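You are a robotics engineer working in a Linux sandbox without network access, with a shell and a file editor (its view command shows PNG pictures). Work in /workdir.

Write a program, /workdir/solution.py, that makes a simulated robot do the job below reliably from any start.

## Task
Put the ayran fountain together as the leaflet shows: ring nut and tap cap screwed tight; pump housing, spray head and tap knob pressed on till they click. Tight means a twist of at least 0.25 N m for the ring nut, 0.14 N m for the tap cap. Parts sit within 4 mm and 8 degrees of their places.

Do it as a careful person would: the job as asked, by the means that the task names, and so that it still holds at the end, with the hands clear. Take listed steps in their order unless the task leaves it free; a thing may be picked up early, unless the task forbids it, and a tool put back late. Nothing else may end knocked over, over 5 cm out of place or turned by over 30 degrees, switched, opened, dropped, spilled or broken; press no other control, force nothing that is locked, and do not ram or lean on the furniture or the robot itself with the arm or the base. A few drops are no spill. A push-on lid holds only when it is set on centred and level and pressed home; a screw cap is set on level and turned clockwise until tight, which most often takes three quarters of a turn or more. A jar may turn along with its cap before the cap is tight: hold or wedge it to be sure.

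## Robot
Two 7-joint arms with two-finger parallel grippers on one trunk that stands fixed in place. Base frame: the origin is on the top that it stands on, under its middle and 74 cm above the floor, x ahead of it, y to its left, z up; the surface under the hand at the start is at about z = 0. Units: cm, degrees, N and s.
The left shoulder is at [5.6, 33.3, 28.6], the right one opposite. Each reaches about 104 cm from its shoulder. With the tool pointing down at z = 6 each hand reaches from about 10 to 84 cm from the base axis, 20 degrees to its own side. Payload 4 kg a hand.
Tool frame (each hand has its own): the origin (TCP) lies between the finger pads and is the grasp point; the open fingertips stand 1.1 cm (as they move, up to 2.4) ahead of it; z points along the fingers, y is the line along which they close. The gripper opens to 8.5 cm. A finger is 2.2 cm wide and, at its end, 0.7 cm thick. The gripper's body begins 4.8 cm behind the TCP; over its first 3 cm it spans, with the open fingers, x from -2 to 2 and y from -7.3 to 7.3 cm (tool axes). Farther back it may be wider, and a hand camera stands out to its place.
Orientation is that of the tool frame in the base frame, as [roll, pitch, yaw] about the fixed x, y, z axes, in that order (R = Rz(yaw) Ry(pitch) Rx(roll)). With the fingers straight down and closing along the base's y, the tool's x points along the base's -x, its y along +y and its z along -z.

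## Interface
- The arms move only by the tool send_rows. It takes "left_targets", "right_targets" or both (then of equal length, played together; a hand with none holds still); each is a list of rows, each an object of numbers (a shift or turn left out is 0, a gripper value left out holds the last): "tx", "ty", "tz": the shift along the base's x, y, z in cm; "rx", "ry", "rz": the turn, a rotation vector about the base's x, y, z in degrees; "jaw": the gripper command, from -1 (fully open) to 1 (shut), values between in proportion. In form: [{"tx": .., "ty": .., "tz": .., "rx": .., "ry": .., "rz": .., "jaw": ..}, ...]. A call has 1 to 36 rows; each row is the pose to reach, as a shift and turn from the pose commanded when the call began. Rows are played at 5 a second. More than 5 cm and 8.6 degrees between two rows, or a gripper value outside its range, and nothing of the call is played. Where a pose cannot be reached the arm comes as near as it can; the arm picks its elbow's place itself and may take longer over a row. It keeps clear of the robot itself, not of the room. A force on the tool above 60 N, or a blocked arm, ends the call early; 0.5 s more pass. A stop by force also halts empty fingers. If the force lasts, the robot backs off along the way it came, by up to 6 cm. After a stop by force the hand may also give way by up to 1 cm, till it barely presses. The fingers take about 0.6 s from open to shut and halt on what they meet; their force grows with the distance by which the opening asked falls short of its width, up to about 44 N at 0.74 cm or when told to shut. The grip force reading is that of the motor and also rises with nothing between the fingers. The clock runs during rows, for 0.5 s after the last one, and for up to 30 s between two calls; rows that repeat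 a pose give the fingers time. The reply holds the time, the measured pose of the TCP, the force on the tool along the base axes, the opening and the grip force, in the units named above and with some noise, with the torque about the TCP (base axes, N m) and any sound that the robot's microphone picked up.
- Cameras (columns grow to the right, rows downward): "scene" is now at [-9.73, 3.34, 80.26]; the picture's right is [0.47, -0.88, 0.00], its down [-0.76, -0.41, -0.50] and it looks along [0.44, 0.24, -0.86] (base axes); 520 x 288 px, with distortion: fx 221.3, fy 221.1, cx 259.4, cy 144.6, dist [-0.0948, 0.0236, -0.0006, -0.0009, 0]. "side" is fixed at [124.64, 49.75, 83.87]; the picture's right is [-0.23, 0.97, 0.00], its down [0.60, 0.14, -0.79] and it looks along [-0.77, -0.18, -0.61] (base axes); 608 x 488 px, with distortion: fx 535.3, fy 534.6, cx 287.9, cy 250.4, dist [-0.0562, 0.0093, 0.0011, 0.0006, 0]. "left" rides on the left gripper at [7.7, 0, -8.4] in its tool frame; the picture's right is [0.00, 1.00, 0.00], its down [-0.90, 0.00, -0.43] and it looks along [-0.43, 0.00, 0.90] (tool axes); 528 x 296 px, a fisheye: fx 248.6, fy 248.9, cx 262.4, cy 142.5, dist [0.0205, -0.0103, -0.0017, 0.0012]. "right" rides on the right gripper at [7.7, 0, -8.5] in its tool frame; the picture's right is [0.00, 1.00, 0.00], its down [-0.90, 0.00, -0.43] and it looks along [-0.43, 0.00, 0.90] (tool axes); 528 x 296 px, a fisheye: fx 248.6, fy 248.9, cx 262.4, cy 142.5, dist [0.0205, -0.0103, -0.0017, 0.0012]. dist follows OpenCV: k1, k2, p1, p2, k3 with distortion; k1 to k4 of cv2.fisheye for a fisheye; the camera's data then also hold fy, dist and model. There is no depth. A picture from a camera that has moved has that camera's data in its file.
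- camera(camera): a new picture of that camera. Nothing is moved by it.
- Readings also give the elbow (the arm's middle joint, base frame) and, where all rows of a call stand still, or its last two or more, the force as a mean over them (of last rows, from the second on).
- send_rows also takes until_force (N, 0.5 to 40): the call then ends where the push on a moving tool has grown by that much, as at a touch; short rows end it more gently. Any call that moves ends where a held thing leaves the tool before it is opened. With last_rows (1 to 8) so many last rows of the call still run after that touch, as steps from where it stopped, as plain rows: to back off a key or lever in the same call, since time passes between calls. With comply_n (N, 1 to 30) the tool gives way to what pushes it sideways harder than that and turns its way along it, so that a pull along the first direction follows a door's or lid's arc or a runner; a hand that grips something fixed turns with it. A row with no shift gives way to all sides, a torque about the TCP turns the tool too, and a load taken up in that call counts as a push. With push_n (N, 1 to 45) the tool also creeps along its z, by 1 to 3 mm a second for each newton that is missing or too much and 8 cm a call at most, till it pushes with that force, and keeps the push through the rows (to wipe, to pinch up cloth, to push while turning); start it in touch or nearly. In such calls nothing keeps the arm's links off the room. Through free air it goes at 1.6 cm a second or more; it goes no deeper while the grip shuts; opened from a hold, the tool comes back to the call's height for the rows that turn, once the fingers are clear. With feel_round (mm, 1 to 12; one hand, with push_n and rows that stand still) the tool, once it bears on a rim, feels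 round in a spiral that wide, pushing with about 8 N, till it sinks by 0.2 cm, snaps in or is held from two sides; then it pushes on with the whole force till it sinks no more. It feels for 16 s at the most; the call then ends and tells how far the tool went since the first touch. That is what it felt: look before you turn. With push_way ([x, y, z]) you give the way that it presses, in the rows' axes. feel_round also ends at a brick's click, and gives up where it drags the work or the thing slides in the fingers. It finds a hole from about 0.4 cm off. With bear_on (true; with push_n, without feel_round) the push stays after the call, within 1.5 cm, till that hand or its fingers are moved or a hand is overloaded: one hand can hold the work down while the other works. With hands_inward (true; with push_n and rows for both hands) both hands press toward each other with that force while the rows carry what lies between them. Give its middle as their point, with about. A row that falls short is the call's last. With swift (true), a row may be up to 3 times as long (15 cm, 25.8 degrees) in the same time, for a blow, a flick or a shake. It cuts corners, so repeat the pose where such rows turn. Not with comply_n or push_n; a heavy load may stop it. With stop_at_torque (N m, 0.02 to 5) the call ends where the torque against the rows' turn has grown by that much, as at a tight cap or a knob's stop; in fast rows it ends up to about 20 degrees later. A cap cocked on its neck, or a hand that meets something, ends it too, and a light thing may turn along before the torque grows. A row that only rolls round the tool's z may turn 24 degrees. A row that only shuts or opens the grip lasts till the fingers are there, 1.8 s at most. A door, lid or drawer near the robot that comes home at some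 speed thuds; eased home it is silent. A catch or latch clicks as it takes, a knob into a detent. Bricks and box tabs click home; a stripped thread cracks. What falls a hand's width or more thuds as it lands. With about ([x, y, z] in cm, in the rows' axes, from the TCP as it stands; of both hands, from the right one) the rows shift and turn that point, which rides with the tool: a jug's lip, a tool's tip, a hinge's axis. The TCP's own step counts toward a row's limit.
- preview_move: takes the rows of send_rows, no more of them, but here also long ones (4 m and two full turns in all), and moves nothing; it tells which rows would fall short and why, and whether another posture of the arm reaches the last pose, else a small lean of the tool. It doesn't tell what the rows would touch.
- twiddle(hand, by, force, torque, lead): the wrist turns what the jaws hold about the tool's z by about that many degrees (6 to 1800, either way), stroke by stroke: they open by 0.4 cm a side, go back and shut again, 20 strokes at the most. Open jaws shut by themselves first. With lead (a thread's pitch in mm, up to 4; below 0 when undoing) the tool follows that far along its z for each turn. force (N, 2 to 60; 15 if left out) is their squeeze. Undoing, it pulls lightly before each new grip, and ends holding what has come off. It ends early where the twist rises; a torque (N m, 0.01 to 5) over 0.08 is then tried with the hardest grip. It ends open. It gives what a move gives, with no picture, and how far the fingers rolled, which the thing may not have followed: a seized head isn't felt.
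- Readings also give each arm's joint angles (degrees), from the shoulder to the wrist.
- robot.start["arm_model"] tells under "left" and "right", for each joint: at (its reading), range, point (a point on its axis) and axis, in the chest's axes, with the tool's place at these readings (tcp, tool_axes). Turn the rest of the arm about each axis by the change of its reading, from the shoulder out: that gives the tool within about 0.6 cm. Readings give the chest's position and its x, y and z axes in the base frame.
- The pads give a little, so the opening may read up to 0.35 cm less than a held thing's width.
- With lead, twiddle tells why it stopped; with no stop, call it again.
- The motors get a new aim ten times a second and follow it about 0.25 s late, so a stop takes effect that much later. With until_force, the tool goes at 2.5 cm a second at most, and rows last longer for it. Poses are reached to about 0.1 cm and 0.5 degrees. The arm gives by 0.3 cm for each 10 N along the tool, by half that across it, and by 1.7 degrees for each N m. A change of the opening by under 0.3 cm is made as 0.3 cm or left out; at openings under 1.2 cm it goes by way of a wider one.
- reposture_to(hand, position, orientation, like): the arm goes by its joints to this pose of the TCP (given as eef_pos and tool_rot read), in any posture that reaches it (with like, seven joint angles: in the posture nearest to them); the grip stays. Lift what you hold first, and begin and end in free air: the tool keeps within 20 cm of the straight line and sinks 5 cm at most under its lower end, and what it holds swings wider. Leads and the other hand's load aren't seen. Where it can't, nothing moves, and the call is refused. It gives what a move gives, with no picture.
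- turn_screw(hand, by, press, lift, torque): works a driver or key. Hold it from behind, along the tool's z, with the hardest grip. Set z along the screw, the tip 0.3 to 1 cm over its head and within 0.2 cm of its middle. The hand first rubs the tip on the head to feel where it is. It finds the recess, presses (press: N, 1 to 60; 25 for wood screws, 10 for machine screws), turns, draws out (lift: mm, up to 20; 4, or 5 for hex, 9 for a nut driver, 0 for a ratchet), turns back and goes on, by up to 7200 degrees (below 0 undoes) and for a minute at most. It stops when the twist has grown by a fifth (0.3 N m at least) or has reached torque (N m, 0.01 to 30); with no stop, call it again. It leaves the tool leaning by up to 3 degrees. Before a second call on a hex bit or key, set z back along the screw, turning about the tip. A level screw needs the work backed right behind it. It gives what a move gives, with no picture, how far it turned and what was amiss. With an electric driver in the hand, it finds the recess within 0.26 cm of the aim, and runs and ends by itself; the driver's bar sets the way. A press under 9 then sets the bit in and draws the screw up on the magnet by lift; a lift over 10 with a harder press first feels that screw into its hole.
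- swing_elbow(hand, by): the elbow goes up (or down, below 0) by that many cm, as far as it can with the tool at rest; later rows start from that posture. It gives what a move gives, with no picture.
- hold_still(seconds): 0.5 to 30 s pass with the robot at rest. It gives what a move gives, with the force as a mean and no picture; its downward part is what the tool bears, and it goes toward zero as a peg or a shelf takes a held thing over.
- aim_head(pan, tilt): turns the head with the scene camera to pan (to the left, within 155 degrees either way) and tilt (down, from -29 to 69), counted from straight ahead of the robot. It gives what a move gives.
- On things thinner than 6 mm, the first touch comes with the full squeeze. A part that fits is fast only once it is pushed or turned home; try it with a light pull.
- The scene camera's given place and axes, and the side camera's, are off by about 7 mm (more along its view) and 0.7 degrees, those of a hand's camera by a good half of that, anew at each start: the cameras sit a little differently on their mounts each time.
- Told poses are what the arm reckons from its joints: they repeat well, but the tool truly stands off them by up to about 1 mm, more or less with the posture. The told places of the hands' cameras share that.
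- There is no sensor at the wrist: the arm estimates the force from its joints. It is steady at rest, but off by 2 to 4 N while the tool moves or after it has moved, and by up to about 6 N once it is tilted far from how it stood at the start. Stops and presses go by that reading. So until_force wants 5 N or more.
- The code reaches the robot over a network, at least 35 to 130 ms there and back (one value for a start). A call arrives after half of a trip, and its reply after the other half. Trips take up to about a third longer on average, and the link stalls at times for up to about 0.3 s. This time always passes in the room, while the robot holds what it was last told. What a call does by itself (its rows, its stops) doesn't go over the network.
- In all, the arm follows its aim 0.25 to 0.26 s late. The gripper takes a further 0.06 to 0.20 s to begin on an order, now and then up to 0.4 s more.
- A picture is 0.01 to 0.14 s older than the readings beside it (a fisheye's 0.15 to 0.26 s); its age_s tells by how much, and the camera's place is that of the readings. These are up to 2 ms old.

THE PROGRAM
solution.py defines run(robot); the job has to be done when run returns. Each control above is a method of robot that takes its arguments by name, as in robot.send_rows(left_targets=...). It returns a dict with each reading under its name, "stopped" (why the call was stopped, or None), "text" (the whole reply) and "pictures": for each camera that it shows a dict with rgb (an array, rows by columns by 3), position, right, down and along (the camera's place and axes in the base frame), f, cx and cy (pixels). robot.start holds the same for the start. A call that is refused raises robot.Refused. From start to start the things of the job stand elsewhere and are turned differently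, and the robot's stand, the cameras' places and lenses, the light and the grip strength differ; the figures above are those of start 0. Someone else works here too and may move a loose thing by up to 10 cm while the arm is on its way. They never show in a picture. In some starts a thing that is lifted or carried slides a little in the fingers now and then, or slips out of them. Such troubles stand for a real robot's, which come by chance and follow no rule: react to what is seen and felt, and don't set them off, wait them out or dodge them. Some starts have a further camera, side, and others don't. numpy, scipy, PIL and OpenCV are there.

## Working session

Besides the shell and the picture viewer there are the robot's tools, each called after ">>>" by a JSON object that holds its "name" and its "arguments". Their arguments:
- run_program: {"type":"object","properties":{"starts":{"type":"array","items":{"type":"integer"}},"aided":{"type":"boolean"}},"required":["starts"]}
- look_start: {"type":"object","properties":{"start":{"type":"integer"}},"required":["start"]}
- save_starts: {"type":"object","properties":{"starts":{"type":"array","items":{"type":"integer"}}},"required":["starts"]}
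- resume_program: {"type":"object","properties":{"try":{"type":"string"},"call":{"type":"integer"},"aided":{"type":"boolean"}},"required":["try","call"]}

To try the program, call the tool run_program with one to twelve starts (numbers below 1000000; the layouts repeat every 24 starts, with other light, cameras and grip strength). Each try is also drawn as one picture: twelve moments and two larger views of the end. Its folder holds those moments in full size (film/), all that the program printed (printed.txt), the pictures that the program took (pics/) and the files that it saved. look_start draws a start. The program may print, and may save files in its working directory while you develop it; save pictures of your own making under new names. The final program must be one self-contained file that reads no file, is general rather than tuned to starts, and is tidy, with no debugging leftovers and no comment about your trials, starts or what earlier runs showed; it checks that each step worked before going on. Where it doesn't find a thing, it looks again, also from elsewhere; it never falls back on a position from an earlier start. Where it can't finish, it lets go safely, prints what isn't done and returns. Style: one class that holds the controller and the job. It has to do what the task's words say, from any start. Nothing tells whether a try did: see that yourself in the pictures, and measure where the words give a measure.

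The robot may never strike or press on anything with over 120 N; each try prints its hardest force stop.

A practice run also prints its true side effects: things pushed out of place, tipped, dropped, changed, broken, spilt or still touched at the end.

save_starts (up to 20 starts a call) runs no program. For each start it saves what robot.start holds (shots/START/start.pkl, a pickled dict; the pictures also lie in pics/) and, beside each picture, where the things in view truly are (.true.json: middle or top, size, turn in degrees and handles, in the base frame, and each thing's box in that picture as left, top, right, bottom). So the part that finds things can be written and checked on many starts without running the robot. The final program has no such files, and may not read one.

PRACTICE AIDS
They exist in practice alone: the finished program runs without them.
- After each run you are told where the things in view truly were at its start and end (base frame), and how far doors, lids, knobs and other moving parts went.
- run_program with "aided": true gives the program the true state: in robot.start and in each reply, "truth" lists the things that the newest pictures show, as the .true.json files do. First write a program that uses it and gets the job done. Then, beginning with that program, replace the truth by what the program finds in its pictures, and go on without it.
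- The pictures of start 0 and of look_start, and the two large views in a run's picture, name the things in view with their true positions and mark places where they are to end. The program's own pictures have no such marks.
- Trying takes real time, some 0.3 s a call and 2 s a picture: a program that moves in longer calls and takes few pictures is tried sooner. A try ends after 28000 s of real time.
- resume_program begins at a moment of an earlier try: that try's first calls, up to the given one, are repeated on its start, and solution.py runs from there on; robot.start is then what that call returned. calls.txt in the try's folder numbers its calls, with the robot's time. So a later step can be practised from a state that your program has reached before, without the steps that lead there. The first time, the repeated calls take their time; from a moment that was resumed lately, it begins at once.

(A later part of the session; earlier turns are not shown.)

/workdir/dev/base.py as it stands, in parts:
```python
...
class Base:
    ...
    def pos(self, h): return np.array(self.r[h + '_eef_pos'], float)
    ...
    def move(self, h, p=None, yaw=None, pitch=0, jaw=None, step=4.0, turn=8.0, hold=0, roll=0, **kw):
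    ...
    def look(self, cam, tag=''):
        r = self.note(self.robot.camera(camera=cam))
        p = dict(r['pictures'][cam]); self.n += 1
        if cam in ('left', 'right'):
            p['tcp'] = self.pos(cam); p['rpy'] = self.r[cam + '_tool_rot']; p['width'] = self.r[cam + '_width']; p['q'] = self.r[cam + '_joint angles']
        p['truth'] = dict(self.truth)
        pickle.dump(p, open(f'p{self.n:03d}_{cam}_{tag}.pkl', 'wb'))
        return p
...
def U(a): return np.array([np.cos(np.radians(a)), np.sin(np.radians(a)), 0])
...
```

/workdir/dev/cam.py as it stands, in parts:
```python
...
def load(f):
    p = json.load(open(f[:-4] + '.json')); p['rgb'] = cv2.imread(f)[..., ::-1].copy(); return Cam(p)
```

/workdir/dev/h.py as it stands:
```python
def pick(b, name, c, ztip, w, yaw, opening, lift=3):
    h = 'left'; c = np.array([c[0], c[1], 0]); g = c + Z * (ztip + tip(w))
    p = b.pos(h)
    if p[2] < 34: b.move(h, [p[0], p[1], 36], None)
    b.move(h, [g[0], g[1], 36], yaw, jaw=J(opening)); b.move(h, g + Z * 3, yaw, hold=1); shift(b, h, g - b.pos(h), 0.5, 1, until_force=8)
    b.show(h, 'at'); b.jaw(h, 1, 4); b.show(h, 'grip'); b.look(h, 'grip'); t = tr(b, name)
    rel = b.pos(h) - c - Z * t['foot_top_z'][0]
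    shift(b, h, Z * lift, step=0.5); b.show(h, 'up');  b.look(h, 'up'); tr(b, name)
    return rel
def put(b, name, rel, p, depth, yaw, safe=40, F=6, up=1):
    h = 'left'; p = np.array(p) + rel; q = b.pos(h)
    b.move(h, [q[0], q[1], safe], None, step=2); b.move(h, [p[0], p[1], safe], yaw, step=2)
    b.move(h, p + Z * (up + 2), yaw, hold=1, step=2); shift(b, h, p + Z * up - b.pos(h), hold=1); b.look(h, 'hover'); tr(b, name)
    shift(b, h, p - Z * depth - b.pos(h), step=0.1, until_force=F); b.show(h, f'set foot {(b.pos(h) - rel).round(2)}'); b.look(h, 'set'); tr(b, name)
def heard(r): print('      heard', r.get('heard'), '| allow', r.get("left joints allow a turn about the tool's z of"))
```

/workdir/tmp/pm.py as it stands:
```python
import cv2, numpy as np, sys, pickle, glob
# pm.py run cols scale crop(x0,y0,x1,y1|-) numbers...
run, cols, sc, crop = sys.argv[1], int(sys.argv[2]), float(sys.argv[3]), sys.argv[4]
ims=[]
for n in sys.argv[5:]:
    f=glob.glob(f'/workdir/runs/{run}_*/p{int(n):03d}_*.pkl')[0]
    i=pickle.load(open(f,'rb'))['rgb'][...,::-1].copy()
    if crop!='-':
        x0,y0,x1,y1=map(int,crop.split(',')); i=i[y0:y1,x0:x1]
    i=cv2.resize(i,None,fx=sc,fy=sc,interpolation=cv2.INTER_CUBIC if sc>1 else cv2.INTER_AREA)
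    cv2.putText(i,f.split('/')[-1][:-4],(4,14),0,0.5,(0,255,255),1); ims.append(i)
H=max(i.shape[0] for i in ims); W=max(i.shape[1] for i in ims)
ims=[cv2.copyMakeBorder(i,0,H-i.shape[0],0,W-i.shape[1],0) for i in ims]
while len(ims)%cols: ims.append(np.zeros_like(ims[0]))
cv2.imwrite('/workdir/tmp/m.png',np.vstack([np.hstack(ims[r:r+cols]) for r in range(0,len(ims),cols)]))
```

```bash
cd /workdir && cat runs/017_start7/printed.txt | cut -c1-180; tail -1 runs/017_start7/calls.txt; ls runs/017_start7 | grep pkl | wc -l;  python tmp/pm.py 017 7 0.9 134,0,394,296 $(seq 1 $(ls runs/017_start7 | grep pkl | wc -l))
```

```text
press 20 foot [37.91 29.17 14.9 ] left t 681.5 [37.91, 29.17, 23.5] [-173.2    0.5    0.1] F [4.9, -1.2, 0.1] T [0.05, 0.1, 0.11] w 0.84 g 47.8 q7 -11.7 stopped in row 30 (left han
   truth tap piston [37.9, 29.2, 19.0] 23.0 1 [14.9, 23.1]
      heard None | allow [190.0, -170.0]
press 20 foot [37.9  29.17 14.89] left t 683.4 [37.9, 29.17, 23.49] [-173.1    0.4    0.1] F [4.3, 0.2, 0.2] T [0.1, 0.04, 0.12] w 0.84 g 47.9 q7 -11.9 stopped in row 6 (left hand)
   truth tap piston [37.9, 29.2, 19.0] 23.0 1 [14.9, 23.1]
      heard None | allow [190.0, -170.0]
   truth tap piston [37.9, 29.2, 19.0] 23.0 0 [14.9, 23.1]
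touch 23.03782602501462 left t 691.9 [37.74, 29.19, 25.46] [-173.1   -0.2   -0.3] F [-1.0, 1.7, 0.2] T [-0.43, -0.24, -0.08] w 0.0 g 38.7 q7 -12.5 stopped in row 18 (left hand): th
press 23.04782602501462 left t 695.4 [37.8, 29.17, 25.47] [-173.1    0.2   -0. ] F [-0.5, 0.5, 1.0] T [-0.32, -0.29, -0.04] w 0.0 g 38.1 q7 -12.3 stopped in row 15 (left hand): the
   truth tap piston [37.9, 29.2, 19.0] 23.0 1 [14.9, 23.1]
      heard None | allow [190.0, -160.0]
at left t 720.0 [50.86, 69.19, 2.78] [-173.5    0.3   -0.1] F [1.8, 0.7, -0.7] T [-0.09, 0.17, 0.02] w 4.85 g 0.0 q7 54.4 
grip left t 721.8 [50.87, 69.19, 2.81] [-173.5    0.3   -0.1] F [1.6, 0.4, -0.1] T [-0.05, 0.12, 0.01] w 3.19 g 47.6 q7 54.4 
   truth tap cap [50.9, 69.2, 0.8] 115.0 0 [0.0, 1.6]
up left t 723.6 [50.86, 69.19, 5.81] [-173.5    0.3   -0.1] F [0.5, 0.5, -0.7] T [-0.29, 0.04, 0.14] w 3.19 g 47.6 q7 53.3 
   truth tap cap [50.9, 69.2, 3.8] 115.0 0 [3.0, 4.6]
   truth tap cap [37.9, 29.2, 24.9] 115.0 0 [24.1, 25.7]
set foot [37.75 29.16 19.39] left t 741.7 [37.82, 29.17, 22.2] [-173.     0.    -0.1] F [1.1, 0.3, -0.9] T [0.03, 0.1, 0.13] w 3.19 g 47.8 q7 -9.7 stopped in row 27 (left hand): th
   truth tap cap [37.8, 29.2, 20.2] 115.0 0 [19.4, 21.0]
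tw left t 775.0 [37.8, 29.19, 21.99] [-172.9    0.5    0.4] F [1.4, -1.3, -1.4] T [0.12, 0.21, -0.01] w 4.8 g 0.0 q7 -11.1 
   truth tap cap [37.8, 29.2, 20.0] 113.0 0 [19.2, 20.8]
360.0 None
tw left t 808.4 [37.79, 29.2, 21.82] [-172.6    0.5    0.6] F [0.7, 0.4, -1.2] T [-0.02, 0.0, -0.06] w 4.8 g 0.0 q7 -12.1 
   truth tap cap [37.8, 29.2, 19.9] 113.0 0 [19.1, 20.7]
360.0 None
tw left t 848.8 [37.76, 29.21, 21.61] [-170.7    1.     0.8] F [1.1, -0.7, -1.0] T [0.1, 0.13, -0.06] w 4.8 g 0.2 q7 -14.5 the twist at the wrist rose to the torque asked for
   truth tap cap [37.8, 29.2, 19.7] 116.0 0 [18.9, 20.5]
350.0 the twist at the wrist rose to the torque asked for
at left t 859.3 [39.72, 81.01, 3.05] [-172.9    0.    -0.2] F [1.3, 0.0, -1.6] T [-0.06, 0.12, -0.04] w 4.01 g 0.1 q7 62.5 
grip left t 861.1 [39.72, 81.01, 3.07] [-172.9    0.    -0.2] F [1.2, 0.2, -1.3] T [-0.07, 0.11, -0.04] w 2.4 g 47.6 q7 62.5 
   truth tap knob [39.7, 81.1, 1.2] 100.0 0 [0.0, 2.4]
up left t 863.0 [39.65, 81.07, 6.05] [-172.9    0.    -0.2] F [1.7, 1.6, -1.0] T [-0.35, 0.14, -0.05] w 2.4 g 47.8 q7 61.8 
   truth tap knob [39.7, 81.1, 4.2] 100.0 0 [3.0, 5.4]
   truth tap knob [37.8, 29.2, 25.2] 100.0 0 [24.0, 26.5]
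set foot [37.82 29.19 22.06] left t 881.2 [37.86, 29.14, 25.13] [-172.9    0.     0. ] F [1.2, 0.3, 1.1] T [0.16, 0.0, -0.09] w 2.4 g 47.4 q7 -13.6 stopped in row 25 (left hand): t
   truth tap knob [37.9, 29.2, 23.2] 100.0 0 [22.0, 24.5]
   truth tap knob [37.9, 29.2, 23.2] 100.0 1 [22.0, 24.5]
   truth tap piston [37.9, 29.2, 19.0] 23.0 1 [14.9, 23.1]
touch left t 888.9 [37.79, 29.15, 26.8] [-173.4    0.     0. ] F [-0.1, 0.0, -0.7] T [0.15, -0.13, -0.02] w 0.0 g 37.5 q7 -13.2 stopped in row 14 (left hand): the force on the tool
press 10 tip 24.36499564080375 left t 890.8 [37.88, 29.18, 26.8] [-173.4    0.1    0. ] F [0.5, 0.7, 0.5] T [0.04, -0.11, -0.11] w 0.0 g 38.3 q7 -13.1 stopped in row 6 (left hand):
   truth tap knob [38.0, 29.2, 23.2] 100.0 1 [22.0, 24.5]
      heard None | allow [190.0, -160.0]
press 15 tip 24.344995640803752 left t 893.4 [37.88, 29.19, 26.78] [-173.4    0.5    0.1] F [0.3, 0.7, -1.1] T [0.05, -0.14, -0.14] w 0.0 g 38.4 q7 -13.1 stopped in row 10 (left ha
   truth tap knob [37.9, 29.2, 23.2] 100.0 1 [22.0, 24.4]
      heard None | allow [190.0, -160.0]
press 20 tip 24.234995640803753 left t 896.4 [37.87, 29.15, 26.67] [-173.4    0.7    0.1] F [-0.4, 1.2, -0.1] T [-0.14, -0.27, -0.03] w 0.0 g 38.5 q7 -13.1 stopped in row 11 (left 
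   truth tap knob [37.9, 29.2, 23.1] 100.0 1 [21.9, 24.3]
      heard snap | allow [190.0, -160.0]
   truth tap knob [37.9, 29.2, 23.1] 100.0 1 [21.9, 24.3]
   truth tap piston [37.9, 29.2, 19.0] 23.0 1 [14.9, 23.1]
371 898.0 s camera
25
```

View /workdir/tmp/m.png

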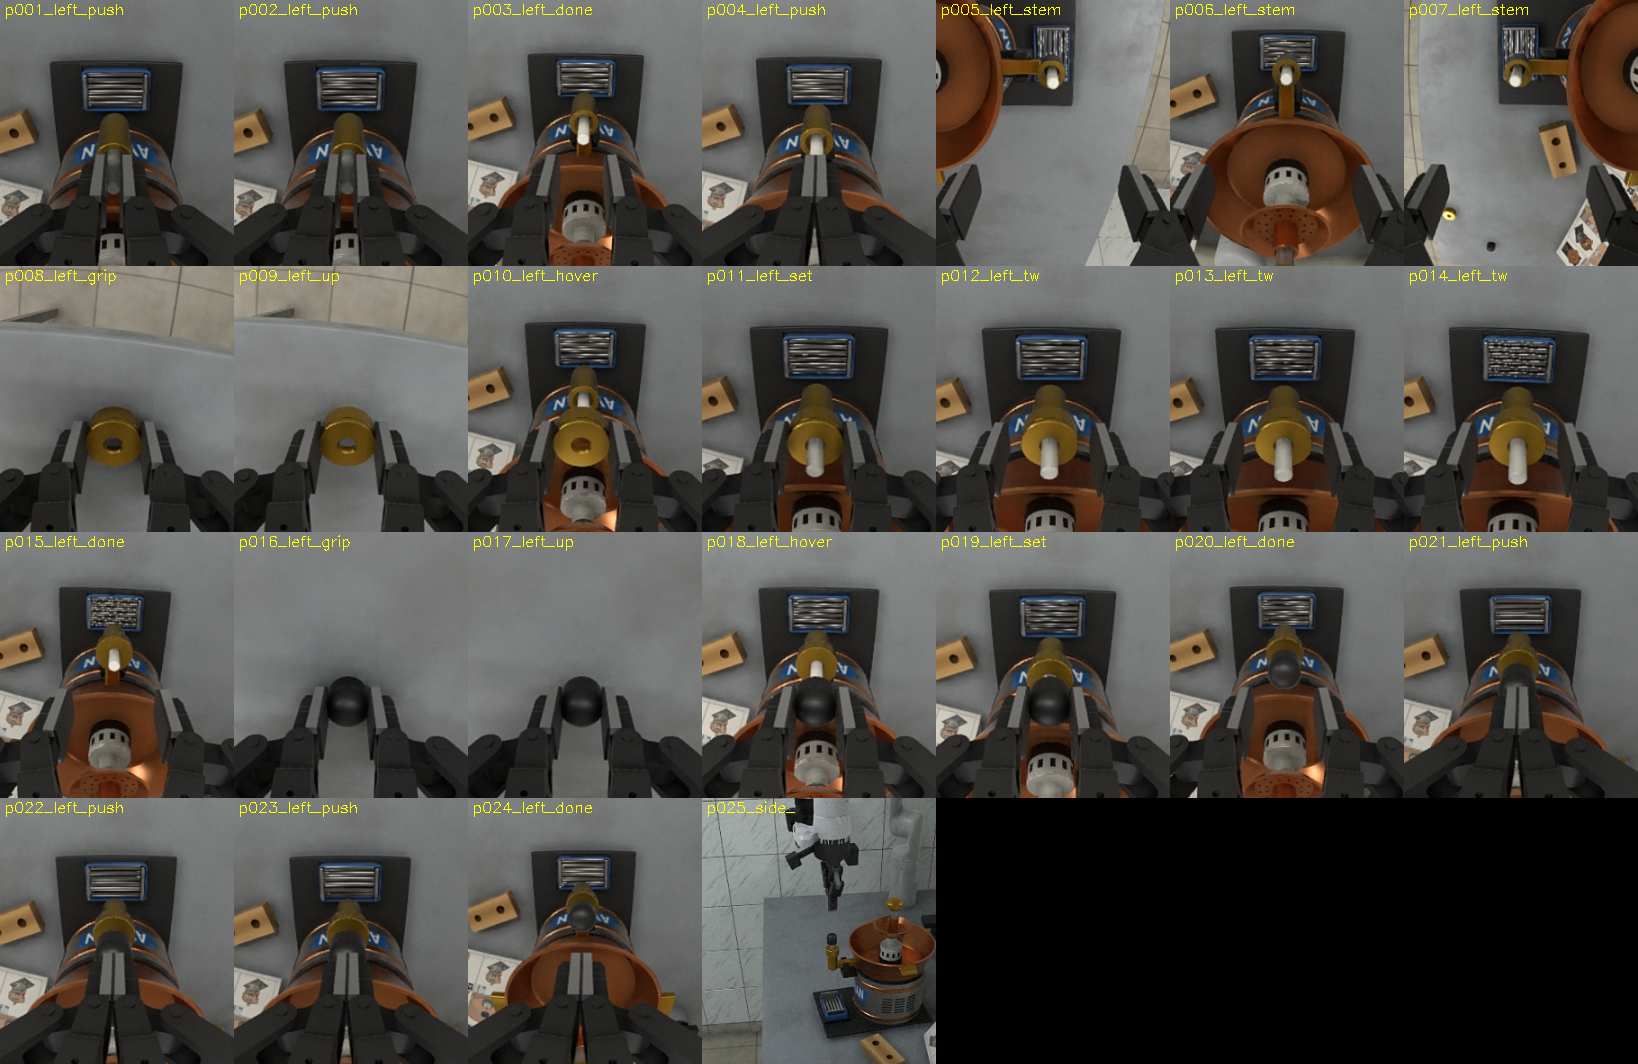

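View /workdir/runs/017_start7/film.png

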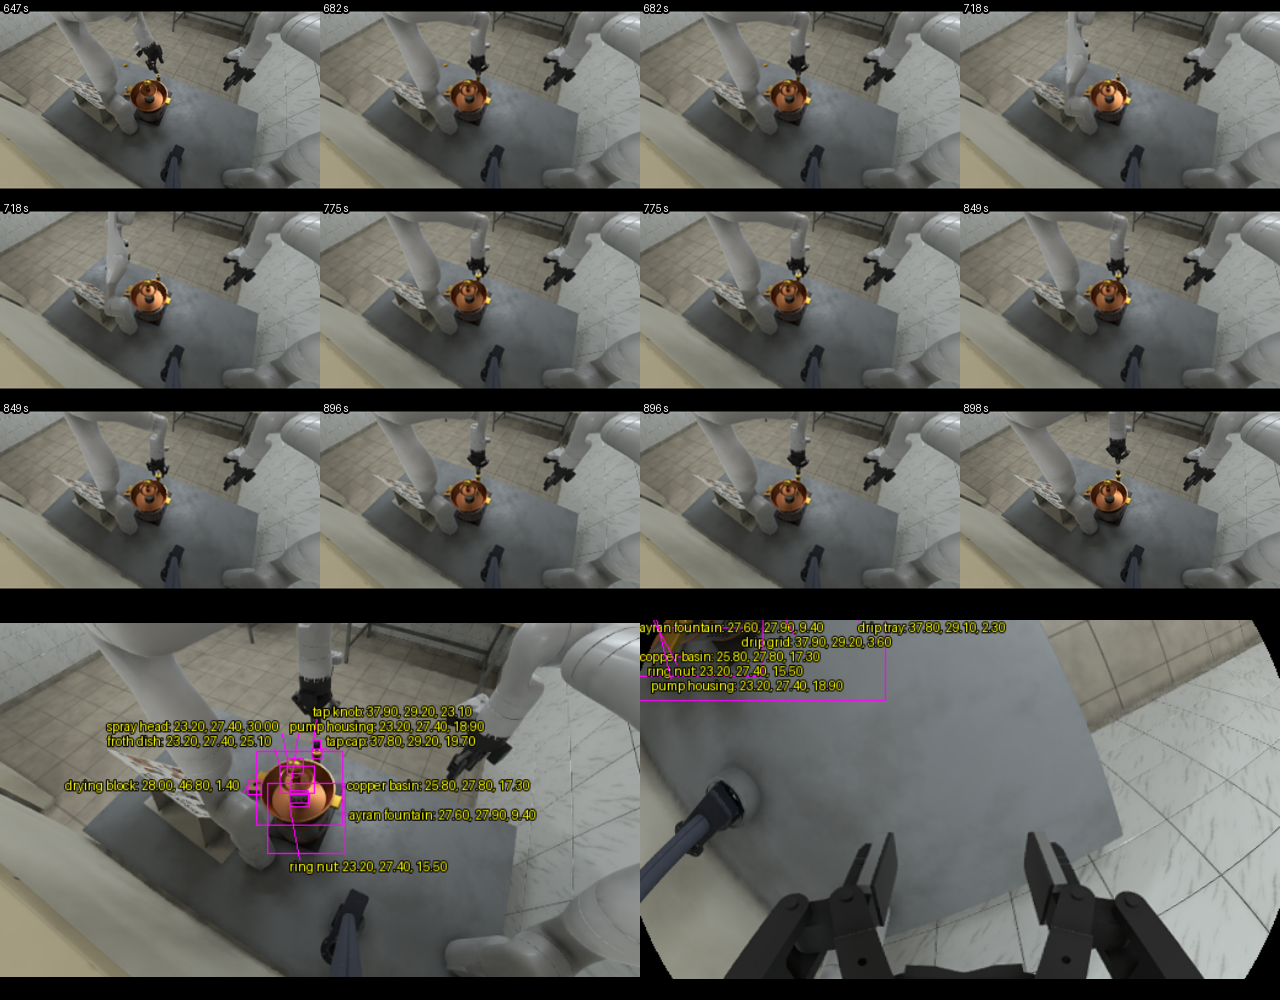

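```bash
cd /workdir && python - <<'E'
import json,glob,collections,numpy as np
S=collections.defaultdict(set); T={}
for i in range(24):
    d={}
    for f in glob.glob(f'shots/{i}/pics/*.true.json'):
        for t in json.load(open(f))['things']: d[t['name']]=t
    T[i]=d
    for n,t in d.items(): S[n].add((tuple(t['size']),t['tilt'],tuple(t['foot_top_z'])))
for n in S: print(n,S[n])
R={'drip tray':4,'drip grid':3.5,'basin gasket':2.9,'impeller':1.9,'froth dish':4.6,'ring nut':2.92,'pump housing':2.7,'spray head':2,'tap cap':1.6,'tap knob':1.2,'drying block':4}
for i,d in T.items():
    out=[]
    for a in R:
        if a not in d: out.append(a+'??'); continue
        g=min((np.linalg.norm(np.subtract(d[a]['centre'][:2],d[b]['centre'][:2]))-R[a]-R[b],b) for b in R if b!=a and b in d)
        out.append(f'{a.split()[-1]}:{g[0]:.1f}')
    F=d['ayran fountain']; f=np.radians(F['yaw']-90); ax=np.array(F['centre'][:2])-4.5*np.array([np.cos(f),np.sin(f)])
    print(i,' '.join(out),'| ax',ax.round(0),'riser',np.linalg.norm(d['riser tube']['centre'][:2]-ax).round(1),'piston',np.linalg.norm(d['tap piston']['centre'][:2]-ax).round(1))
E
```

```text
ayran fountain {((19.0, 28.0, 18.7), 0, (0.0, 18.7))}
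drip tray {((9.0, 5.6, 2.2), 0, (0.0, 2.2))}
drip grid {((8.1, 4.6, 2.0), 0, (0.0, 2.0))}
basin gasket {((5.8, 5.8, 0.8), 0, (0.0, 0.8))}
copper basin {((25.6, 26.6, 6.0), 0, (0.0, 6.0))}
impeller {((3.8, 3.8, 1.7), 0, (0.0, 1.7))}
riser tube {((2.6, 2.6, 10.5), 0, (0.5, 11.0))}
froth dish {((9.2, 9.2, 3.4), 0, (0.0, 3.4))}
tap piston {((1.4, 1.4, 8.2), 0, (0.5, 8.7))}
ring nut {((5.9, 5.9, 1.5), 0, (0.0, 1.5))}
pump housing {((5.4, 5.4, 5.2), 0, (0.0, 5.3))}
spray head {((4.0, 4.0, 2.7), 0, (0.0, 2.7))}
tap cap {((3.3, 3.3, 1.6), 0, (0.0, 1.6))}
tap knob {((2.4, 2.4, 2.4), 0, (0.0, 2.4))}
leaflet {((42.0, 19.3, 26.5), 0, (0.0, 26.5))}
drying block {((11.0, 5.0, 2.7), 0, (0.0, 2.7))}
0 tray:3.7 grid:3.7 gasket:4.4 impeller:3.5 dish:3.6 nut:4.8 housing:3.6 head:3.5 cap:5.9 knob:3.8 block:5.3 | ax [25. 26.] riser 20.9 piston 25.8
1 tray:2.8 grid:2.2 gasket:2.8 impeller:4.4 dish:4.4 nut:2.2 housing:4.0 head:4.0 cap:4.6 knob:6.3 block:3.8 | ax [24. 25.] riser 21.4 piston 26.5
2 tray:3.8 grid:3.8 gasket:4.9 impeller:3.5 dish:5.8 nut:4.8 housing:3.5 head:6.8 cap:3.8 knob:5.7 block:4.9 | ax [27. 25.] riser 18.6 piston 23.5
3 tray:3.3 grid:3.2 gasket:3.3 impeller:2.7 dish:5.9 nut:2.7 housing:5.5 head:6.0 cap:4.3 knob:4.3 block:4.4 | ax [30. 28.] riser 16.9 piston 22.4
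4 tray:3.8 grid:4.1 gasket:3.0 impeller:3.7 dish:4.9 nut:3.0 housing:3.7 head:4.8 cap:4.0 knob:4.8 block:5.7 | ax [33. 25.] riser 18.5 piston 23.1
5 tray:4.1 grid:5.3 gasket:4.1 impeller:2.6 dish:4.1 nut:4.5 housing:2.6 head:4.2 cap:5.9 knob:3.0 block:4.5 | ax [25. 26.] riser 18.9 piston 24.5
6 tray:3.4 grid:5.2 gasket:3.4 impeller:3.4 dish:4.6 nut:3.5 housing:3.4 head:9.6 cap:5.3 knob:5.3 block:9.2 | ax [26.  3.] riser 22.8 piston 25.2
7 tray:2.0 grid:3.2 gasket:2.0 impeller:2.3 dish:5.4 nut:3.1 housing:2.3 head:4.8 cap:5.4 knob:7.3 block:3.9 | ax [23. 27.] riser 17.9 piston 22.3
8 tray:4.6 grid:4.3 gasket:4.5 impeller:2.8 dish:4.2 nut:3.7 housing:2.8 head:4.9 cap:5.1 knob:5.4 block:4.2 | ax [26. 27.] riser 16.3 piston 21.4
9 tray:4.5 grid:3.3 gasket:2.9 impeller:3.3 dish:5.4 nut:3.0 housing:4.6 head:4.6 cap:5.3 knob:6.6 block:2.9 | ax [31. 27.] riser 16.8 piston 22.3
10 tray:3.0 grid:3.0 gasket:1.9 impeller:2.5 dish:5.1 nut:3.1 housing:2.5 head:3.9 cap:3.1 knob:5.5 block:1.9 | ax [30. 29.] riser 14.9 piston 20.5
11 tray:4.3 grid:1.4 gasket:4.2 impeller:3.5 dish:4.6 nut:1.4 housing:4.1 head:4.6 cap:4.1 knob:4.3 block:4.8 | ax [24. 26.] riser 21.0 piston 26.6
12 tray:4.1 grid:3.5 gasket:2.9 impeller:3.5 dish:2.8 nut:2.9 housing:5.1 head:2.8 cap:3.3 knob:3.3 block:4.1 | ax [26. 30.] riser 16.2 piston 21.7
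13 tray:3.6 grid:3.4 gasket:2.1 impeller:3.1 dish:5.4 nut:2.1 housing:5.5 head:6.1 cap:4.0 knob:4.0 block:5.4 | ax [25. 27.] riser 19.3 piston 23.8
14 tray:4.8 grid:3.4 gasket:4.2 impeller:3.5 dish:3.5 nut:4.2 housing:2.8 head:5.8 cap:3.4 knob:2.8 block:4.2 | ax [27. 27.] riser 17.8 piston 23.4
15 tray:5.8 grid:4.4 gasket:5.8 impeller:2.6 dish:5.1 nut:2.6 housing:3.3 head:8.1 cap:3.3 knob:5.0 block:6.1 | ax [27. 23.] riser 21.7 piston 26.7
16 tray:3.9 grid:2.7 gasket:3.9 impeller:3.9 dish:4.9 nut:2.7 housing:2.9 head:2.9 cap:7.4 knob:4.4 block:3.8 | ax [28. 25.] riser 22.2 piston 27.6
17 tray:5.6 grid:3.3 gasket:5.3 impeller:2.2 dish:3.5 nut:2.2 housing:4.2 head:6.1 cap:3.3 knob:3.4 block:6.0 | ax [34. 25.] riser 21.5 piston 27.0
18 tray:3.1 grid:3.1 gasket:2.2 impeller:3.5 dish:3.5 nut:2.6 housing:4.2 head:4.2 cap:3.4 knob:3.4 block:2.2 | ax [32. 25.] riser 19.3 piston 24.8
19 tray:2.8 grid:3.2 gasket:2.8 impeller:3.2 dish:3.6 nut:3.2 housing:4.6 head:3.6 cap:5.2 knob:5.2 block:4.7 | ax [29. 27.] riser 16.3 piston 21.7
20 tray:4.2 grid:4.2 gasket:5.1 impeller:3.6 dish:2.9 nut:2.9 housing:3.5 head:3.5 cap:4.6 knob:4.6 block:5.1 | ax [28. 26.] riser 17.3 piston 22.9
21 tray:2.1 grid:1.9 gasket:2.1 impeller:2.6 dish:3.3 nut:3.0 housing:3.3 head:3.3 cap:1.9 knob:5.4 block:3.2 | ax [31. 26.] riser 21.1 piston 26.4
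22 tray:2.6 grid:4.7 gasket:2.6 impeller:4.0 dish:4.6 nut:4.0 housing:3.4 head:4.6 cap:3.4 knob:4.4 block:3.9 | ax [27. 27.] riser 19.8 piston 24.8
23 tray:1.5 grid:3.9 gasket:1.5 impeller:4.4 dish:7.0 nut:3.9 housing:6.3 head:6.9 cap:4.2 knob:4.2 block:2.7 | ax [31. 27.] riser 14.4 piston 20.0
```

```bash
cd /workdir && python - <<'E'
import cv2,numpy as np,pickle,json
ims=[cv2.imread(f'shots/6/pics/000_{c}.png') for c in ('side','scene','left','right')]
a=cv2.resize(ims[0],None,fx=1.8,fy=1.8,interpolation=cv2.INTER_CUBIC)
b=np.vstack([cv2.copyMakeBorder(i,0,296-i.shape[0],0,528-i.shape[1],0) for i in ims[1:]])
a=cv2.copyMakeBorder(a,0,b.shape[0]-a.shape[0],0,0,0)
cv2.imwrite('tmp/m.png',np.hstack([a,b]))
for i in (6,7):
    s=pickle.load(open(f'shots/{i}/start.pkl','rb'))
    print(s['text'][:900]); print(s['arm_model']['left'])
E
```

```text
clock: 0.0
left_eef_pos: [37.15, 48.0, 37.7]
left_tool_rot: [180.0, 0.0, 180.0]
left_contact_force: [0.0, 0.0, 0.0]
left_ft_torque: [0.0, 0.0, 0.0]
left_width: 8.51
left_grip_force: 0.0
left_joint angles: [-6.6, 4.0, 21.2, 89.7, -1.4, 86.5, -152.2]
left_elbow: [9.11, 33.9, 70.5]
right_eef_pos: [37.56, 2.81, 27.77]
right_tool_rot: [-180.0, 0.0, 179.8]
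right_contact_force: [0.0, 0.0, 0.0]
right_ft_torque: [0.0, 0.0, 0.0]
right_width: 8.51
right_grip_force: 0.1
right_joint angles: [48.1, 24.4, -0.5, 80.7, 0.3, 74.9, 131.2]
right_elbow: [18.0, -20.4, 66.91]
chest position: [0.0, -0.02, 28.59]
chest axes: [[1.0, -0.0002, 0.0], [0.0002, 1.0, 0.0], [0.0, 0.0, 1.0]]
head pan, tilt: [13.3, 62.9]
{'at': [-6.63, 3.97, 21.17, 89.74, -1.44, 86.52, -152.22], 'range': [[-175.0, 175.0], [-126.0, 126.0], [-175.0, 175.0], [2.0, 145.0], [-175.0, 175.0], [-117.0, 117.0], [-175.0, 175.0]], 'point': [[6.0, 33.0, -12.83], [5.94, 33.53, 0.0], [7.31, 34.34, 20.99], [9.06, 33.94, 41.96], [27.75, 43.09, 40.69], [37.11, 48.01, 40.06], [37.13, 48.0, 23.31]], 'axis': [[0.0, 0.0, -1.0], [-0.1155, 0.9933, 0.0], [0.0688, 0.008, 0.9976], [-0.4655, 0.8847, 0.025], [0.8827, 0.4661, -0.0602], [-0.467, 0.8843, -0.0001], [0.0006, 0.0002, -1.0]], 'slides': [False, False, False, False, False, False, False], 'tcp': [37.13, 48.0, 9.11], 'tool_axes': [[-1.0, -0.001, -0.0006], [-0.001, 1.0, 0.0002], [0.0006, 0.0002, -1.0]]}
clock: 0.0
left_eef_pos: [16.9, 66.23, 31.56]
left_tool_rot: [-180.0, -0.1, 179.9]
left_contact_force: [0.0, 0.0, 0.0]
left_ft_torque: [0.0, 0.0, 0.0]
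left_width: 8.52
left_grip_force: 0.0
left_joint angles: [-34.4, 6.7, 42.8, 99.4, -4.6, 75.8, -101.8]
left_elbow: [9.99, 36.61, 70.3]
right_eef_pos: [36.93, 6.77, 40.35]
right_tool_rot: [180.0, 0.0, 180.0]
right_contact_force: [0.0, 0.0, 0.0]
right_ft_torque: [0.0, 0.0, 0.0]
right_width: 8.52
right_grip_force: 0.0
right_joint angles: [54.3, 27.4, 4.7, 52.8, -2.2, 99.9, 129.5]
right_elbow: [17.79, -17.58, 65.9]
chest position: [0.01, -0.0, 28.58]
chest axes: [[1.0, 0.0, 0.0], [0.0, 1.0, 0.0], [0.0, 0.0, 1.0]]
head pan, tilt: [27.8, 59.2]
{'at': [-34.41, 6.69, 42.76, 99.4, -4.64, 75.77, -101.82], 'range': [[-175.0, 175.0], [-126.0, 126.0], [-175.0, 175.0], [2.0, 145.0], [-175.0, 175.0], [-117.0, 117.0], [-175.0, 175.0]], 'point': [[6.0, 33.0, -12.83], [5.7, 33.44, 0.0], [7.36, 35.36, 20.9], [10.0, 36.6, 41.74], [14.77, 56.22, 36.55], [16.9, 66.27, 33.94], [16.9, 66.25, 17.19]], 'axis': [[0.0, 0.0, -1.0], [-0.5652, 0.825, 0.0], [0.0962, 0.0659, 0.9932], [-0.9712, 0.2245, 0.0792], [0.1991, 0.9484, -0.2467], [-0.9786, 0.2057, 0.0007], [-0.0009, -0.0008, -1.0]], 'slides': [False, False, False, False, False, False, False], 'tcp': [16.89, 66.24, 2.99], 'tool_axes': [[-1.0, 0.0009, 0.0009], [0.0009, 1.0, -0.0008], [-0.0009, -0.0008, -1.0]]}
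```

View /workdir/tmp/m.png

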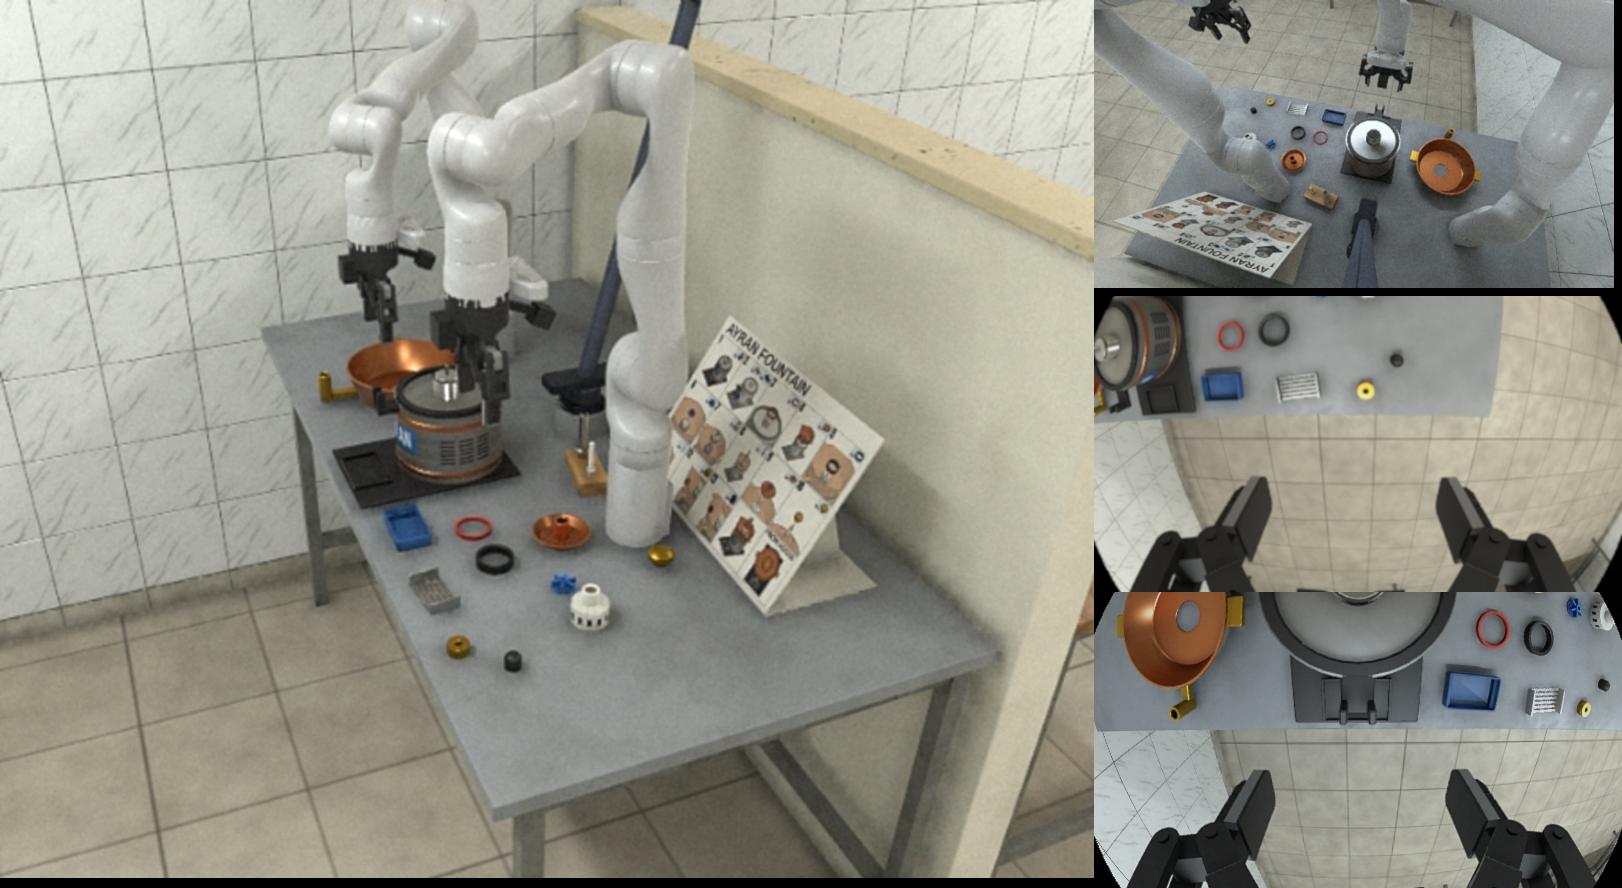

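```bash
cd /workdir && cat > dev/x3.py <<'E'
def run(robot):
    b = Base(robot); h = 'left'
    for k in ('left', 'right'):
        p = b.pos(k); b.move(k, [p[0], p[1], 42], None, step=5)
    b.move('right', [50, -40, 44], -60, step=4.9)
    b.look('scene')
    for yaw, ys in ((-90, (75, 50, 25, 0, -18)), (-270, (-15, 10, 35, 58))):
        for y in ys:
            b.move(h, [35, y, 40], yaw, step=4.9, turn=8.5, hold=2); b.look(h, 'survey')
    T = b.truth
    def at(n):
        t = T[n]; return np.array([t['centre'][0], t['centre'][1], 0]), t['yaw'] - 90
    c, f = at('ayran fountain'); A = c - 4.5 * U(f)
    for yaw, z, off, side, pitch in ((-270, 27, 0, 0, 0), (-180, 25, -5, 4, 0), (-90, 27, 0, 0, 0), (-90, 36, 6, -8, 0), (-180, 34, 4, -8, 15), (-270, 25, 4, 7, 0), (-225, 26, 0, 0, -20), (-135, 40, -8, 0, 0)):
        b.move(h, A + Z * z + U(yaw) * off + U(yaw + 90) * side, yaw, pitch, step=4.9, turn=8.5, hold=2); b.look(h, 'cal')
    c, f = at('copper basin'); B = c - 2.7 * U(f)
    for yaw, z, off in ((f - 90, 30, -4), (f - 180, 26, 2), (f - 180, 20, 8)):
        b.move(h, B + Z * z + U(yaw) * off, yaw, step=4.9, turn=8.5, hold=2); b.look(h, 'basin')
    b.move(h, b.pos(h) * [1, 1, 0] + Z * 30, None, step=4.9)
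    b.move(h, [42, 45, 30], -180, step=4.9)
    for n, top in (('drip tray', 2.2), ('drip grid', 2), ('tap cap', 1.6), ('tap knob', 2.4), ('pump housing', 5.3), ('spray head', 2.7), ('froth dish', 3.4), ('impeller', 1.7), ('ring nut', 1.5), ('basin gasket', 0.8), ('tap piston', 8.7), ('riser tube', 11)):
        c, f = at(n)
        if np.hypot(c[0] - 6, c[1] - 33) < 24: continue
        yaw = -180 if n not in ('tap piston', 'riser tube') else -100
        if n in ('drip tray', 'drip grid'): yaw = f - 180
        b.move(h, c + Z * max(top + 14, 19), yaw, step=4.9, hold=2, jaw=-1); b.look(h, n.split()[-1] + '-high')
        c, f = at(n)
        b.move(h, c + Z * (top + 4.5), yaw, step=3, hold=2, until_force=10); b.look(h, n.split()[-1] + '-low')
        b.move(h, c + Z * max(top + 14, 19), yaw, step=4.9)
E
cat dev/base.py dev/h.py dev/x3.py > solution.py
```

```text
(no output)
```

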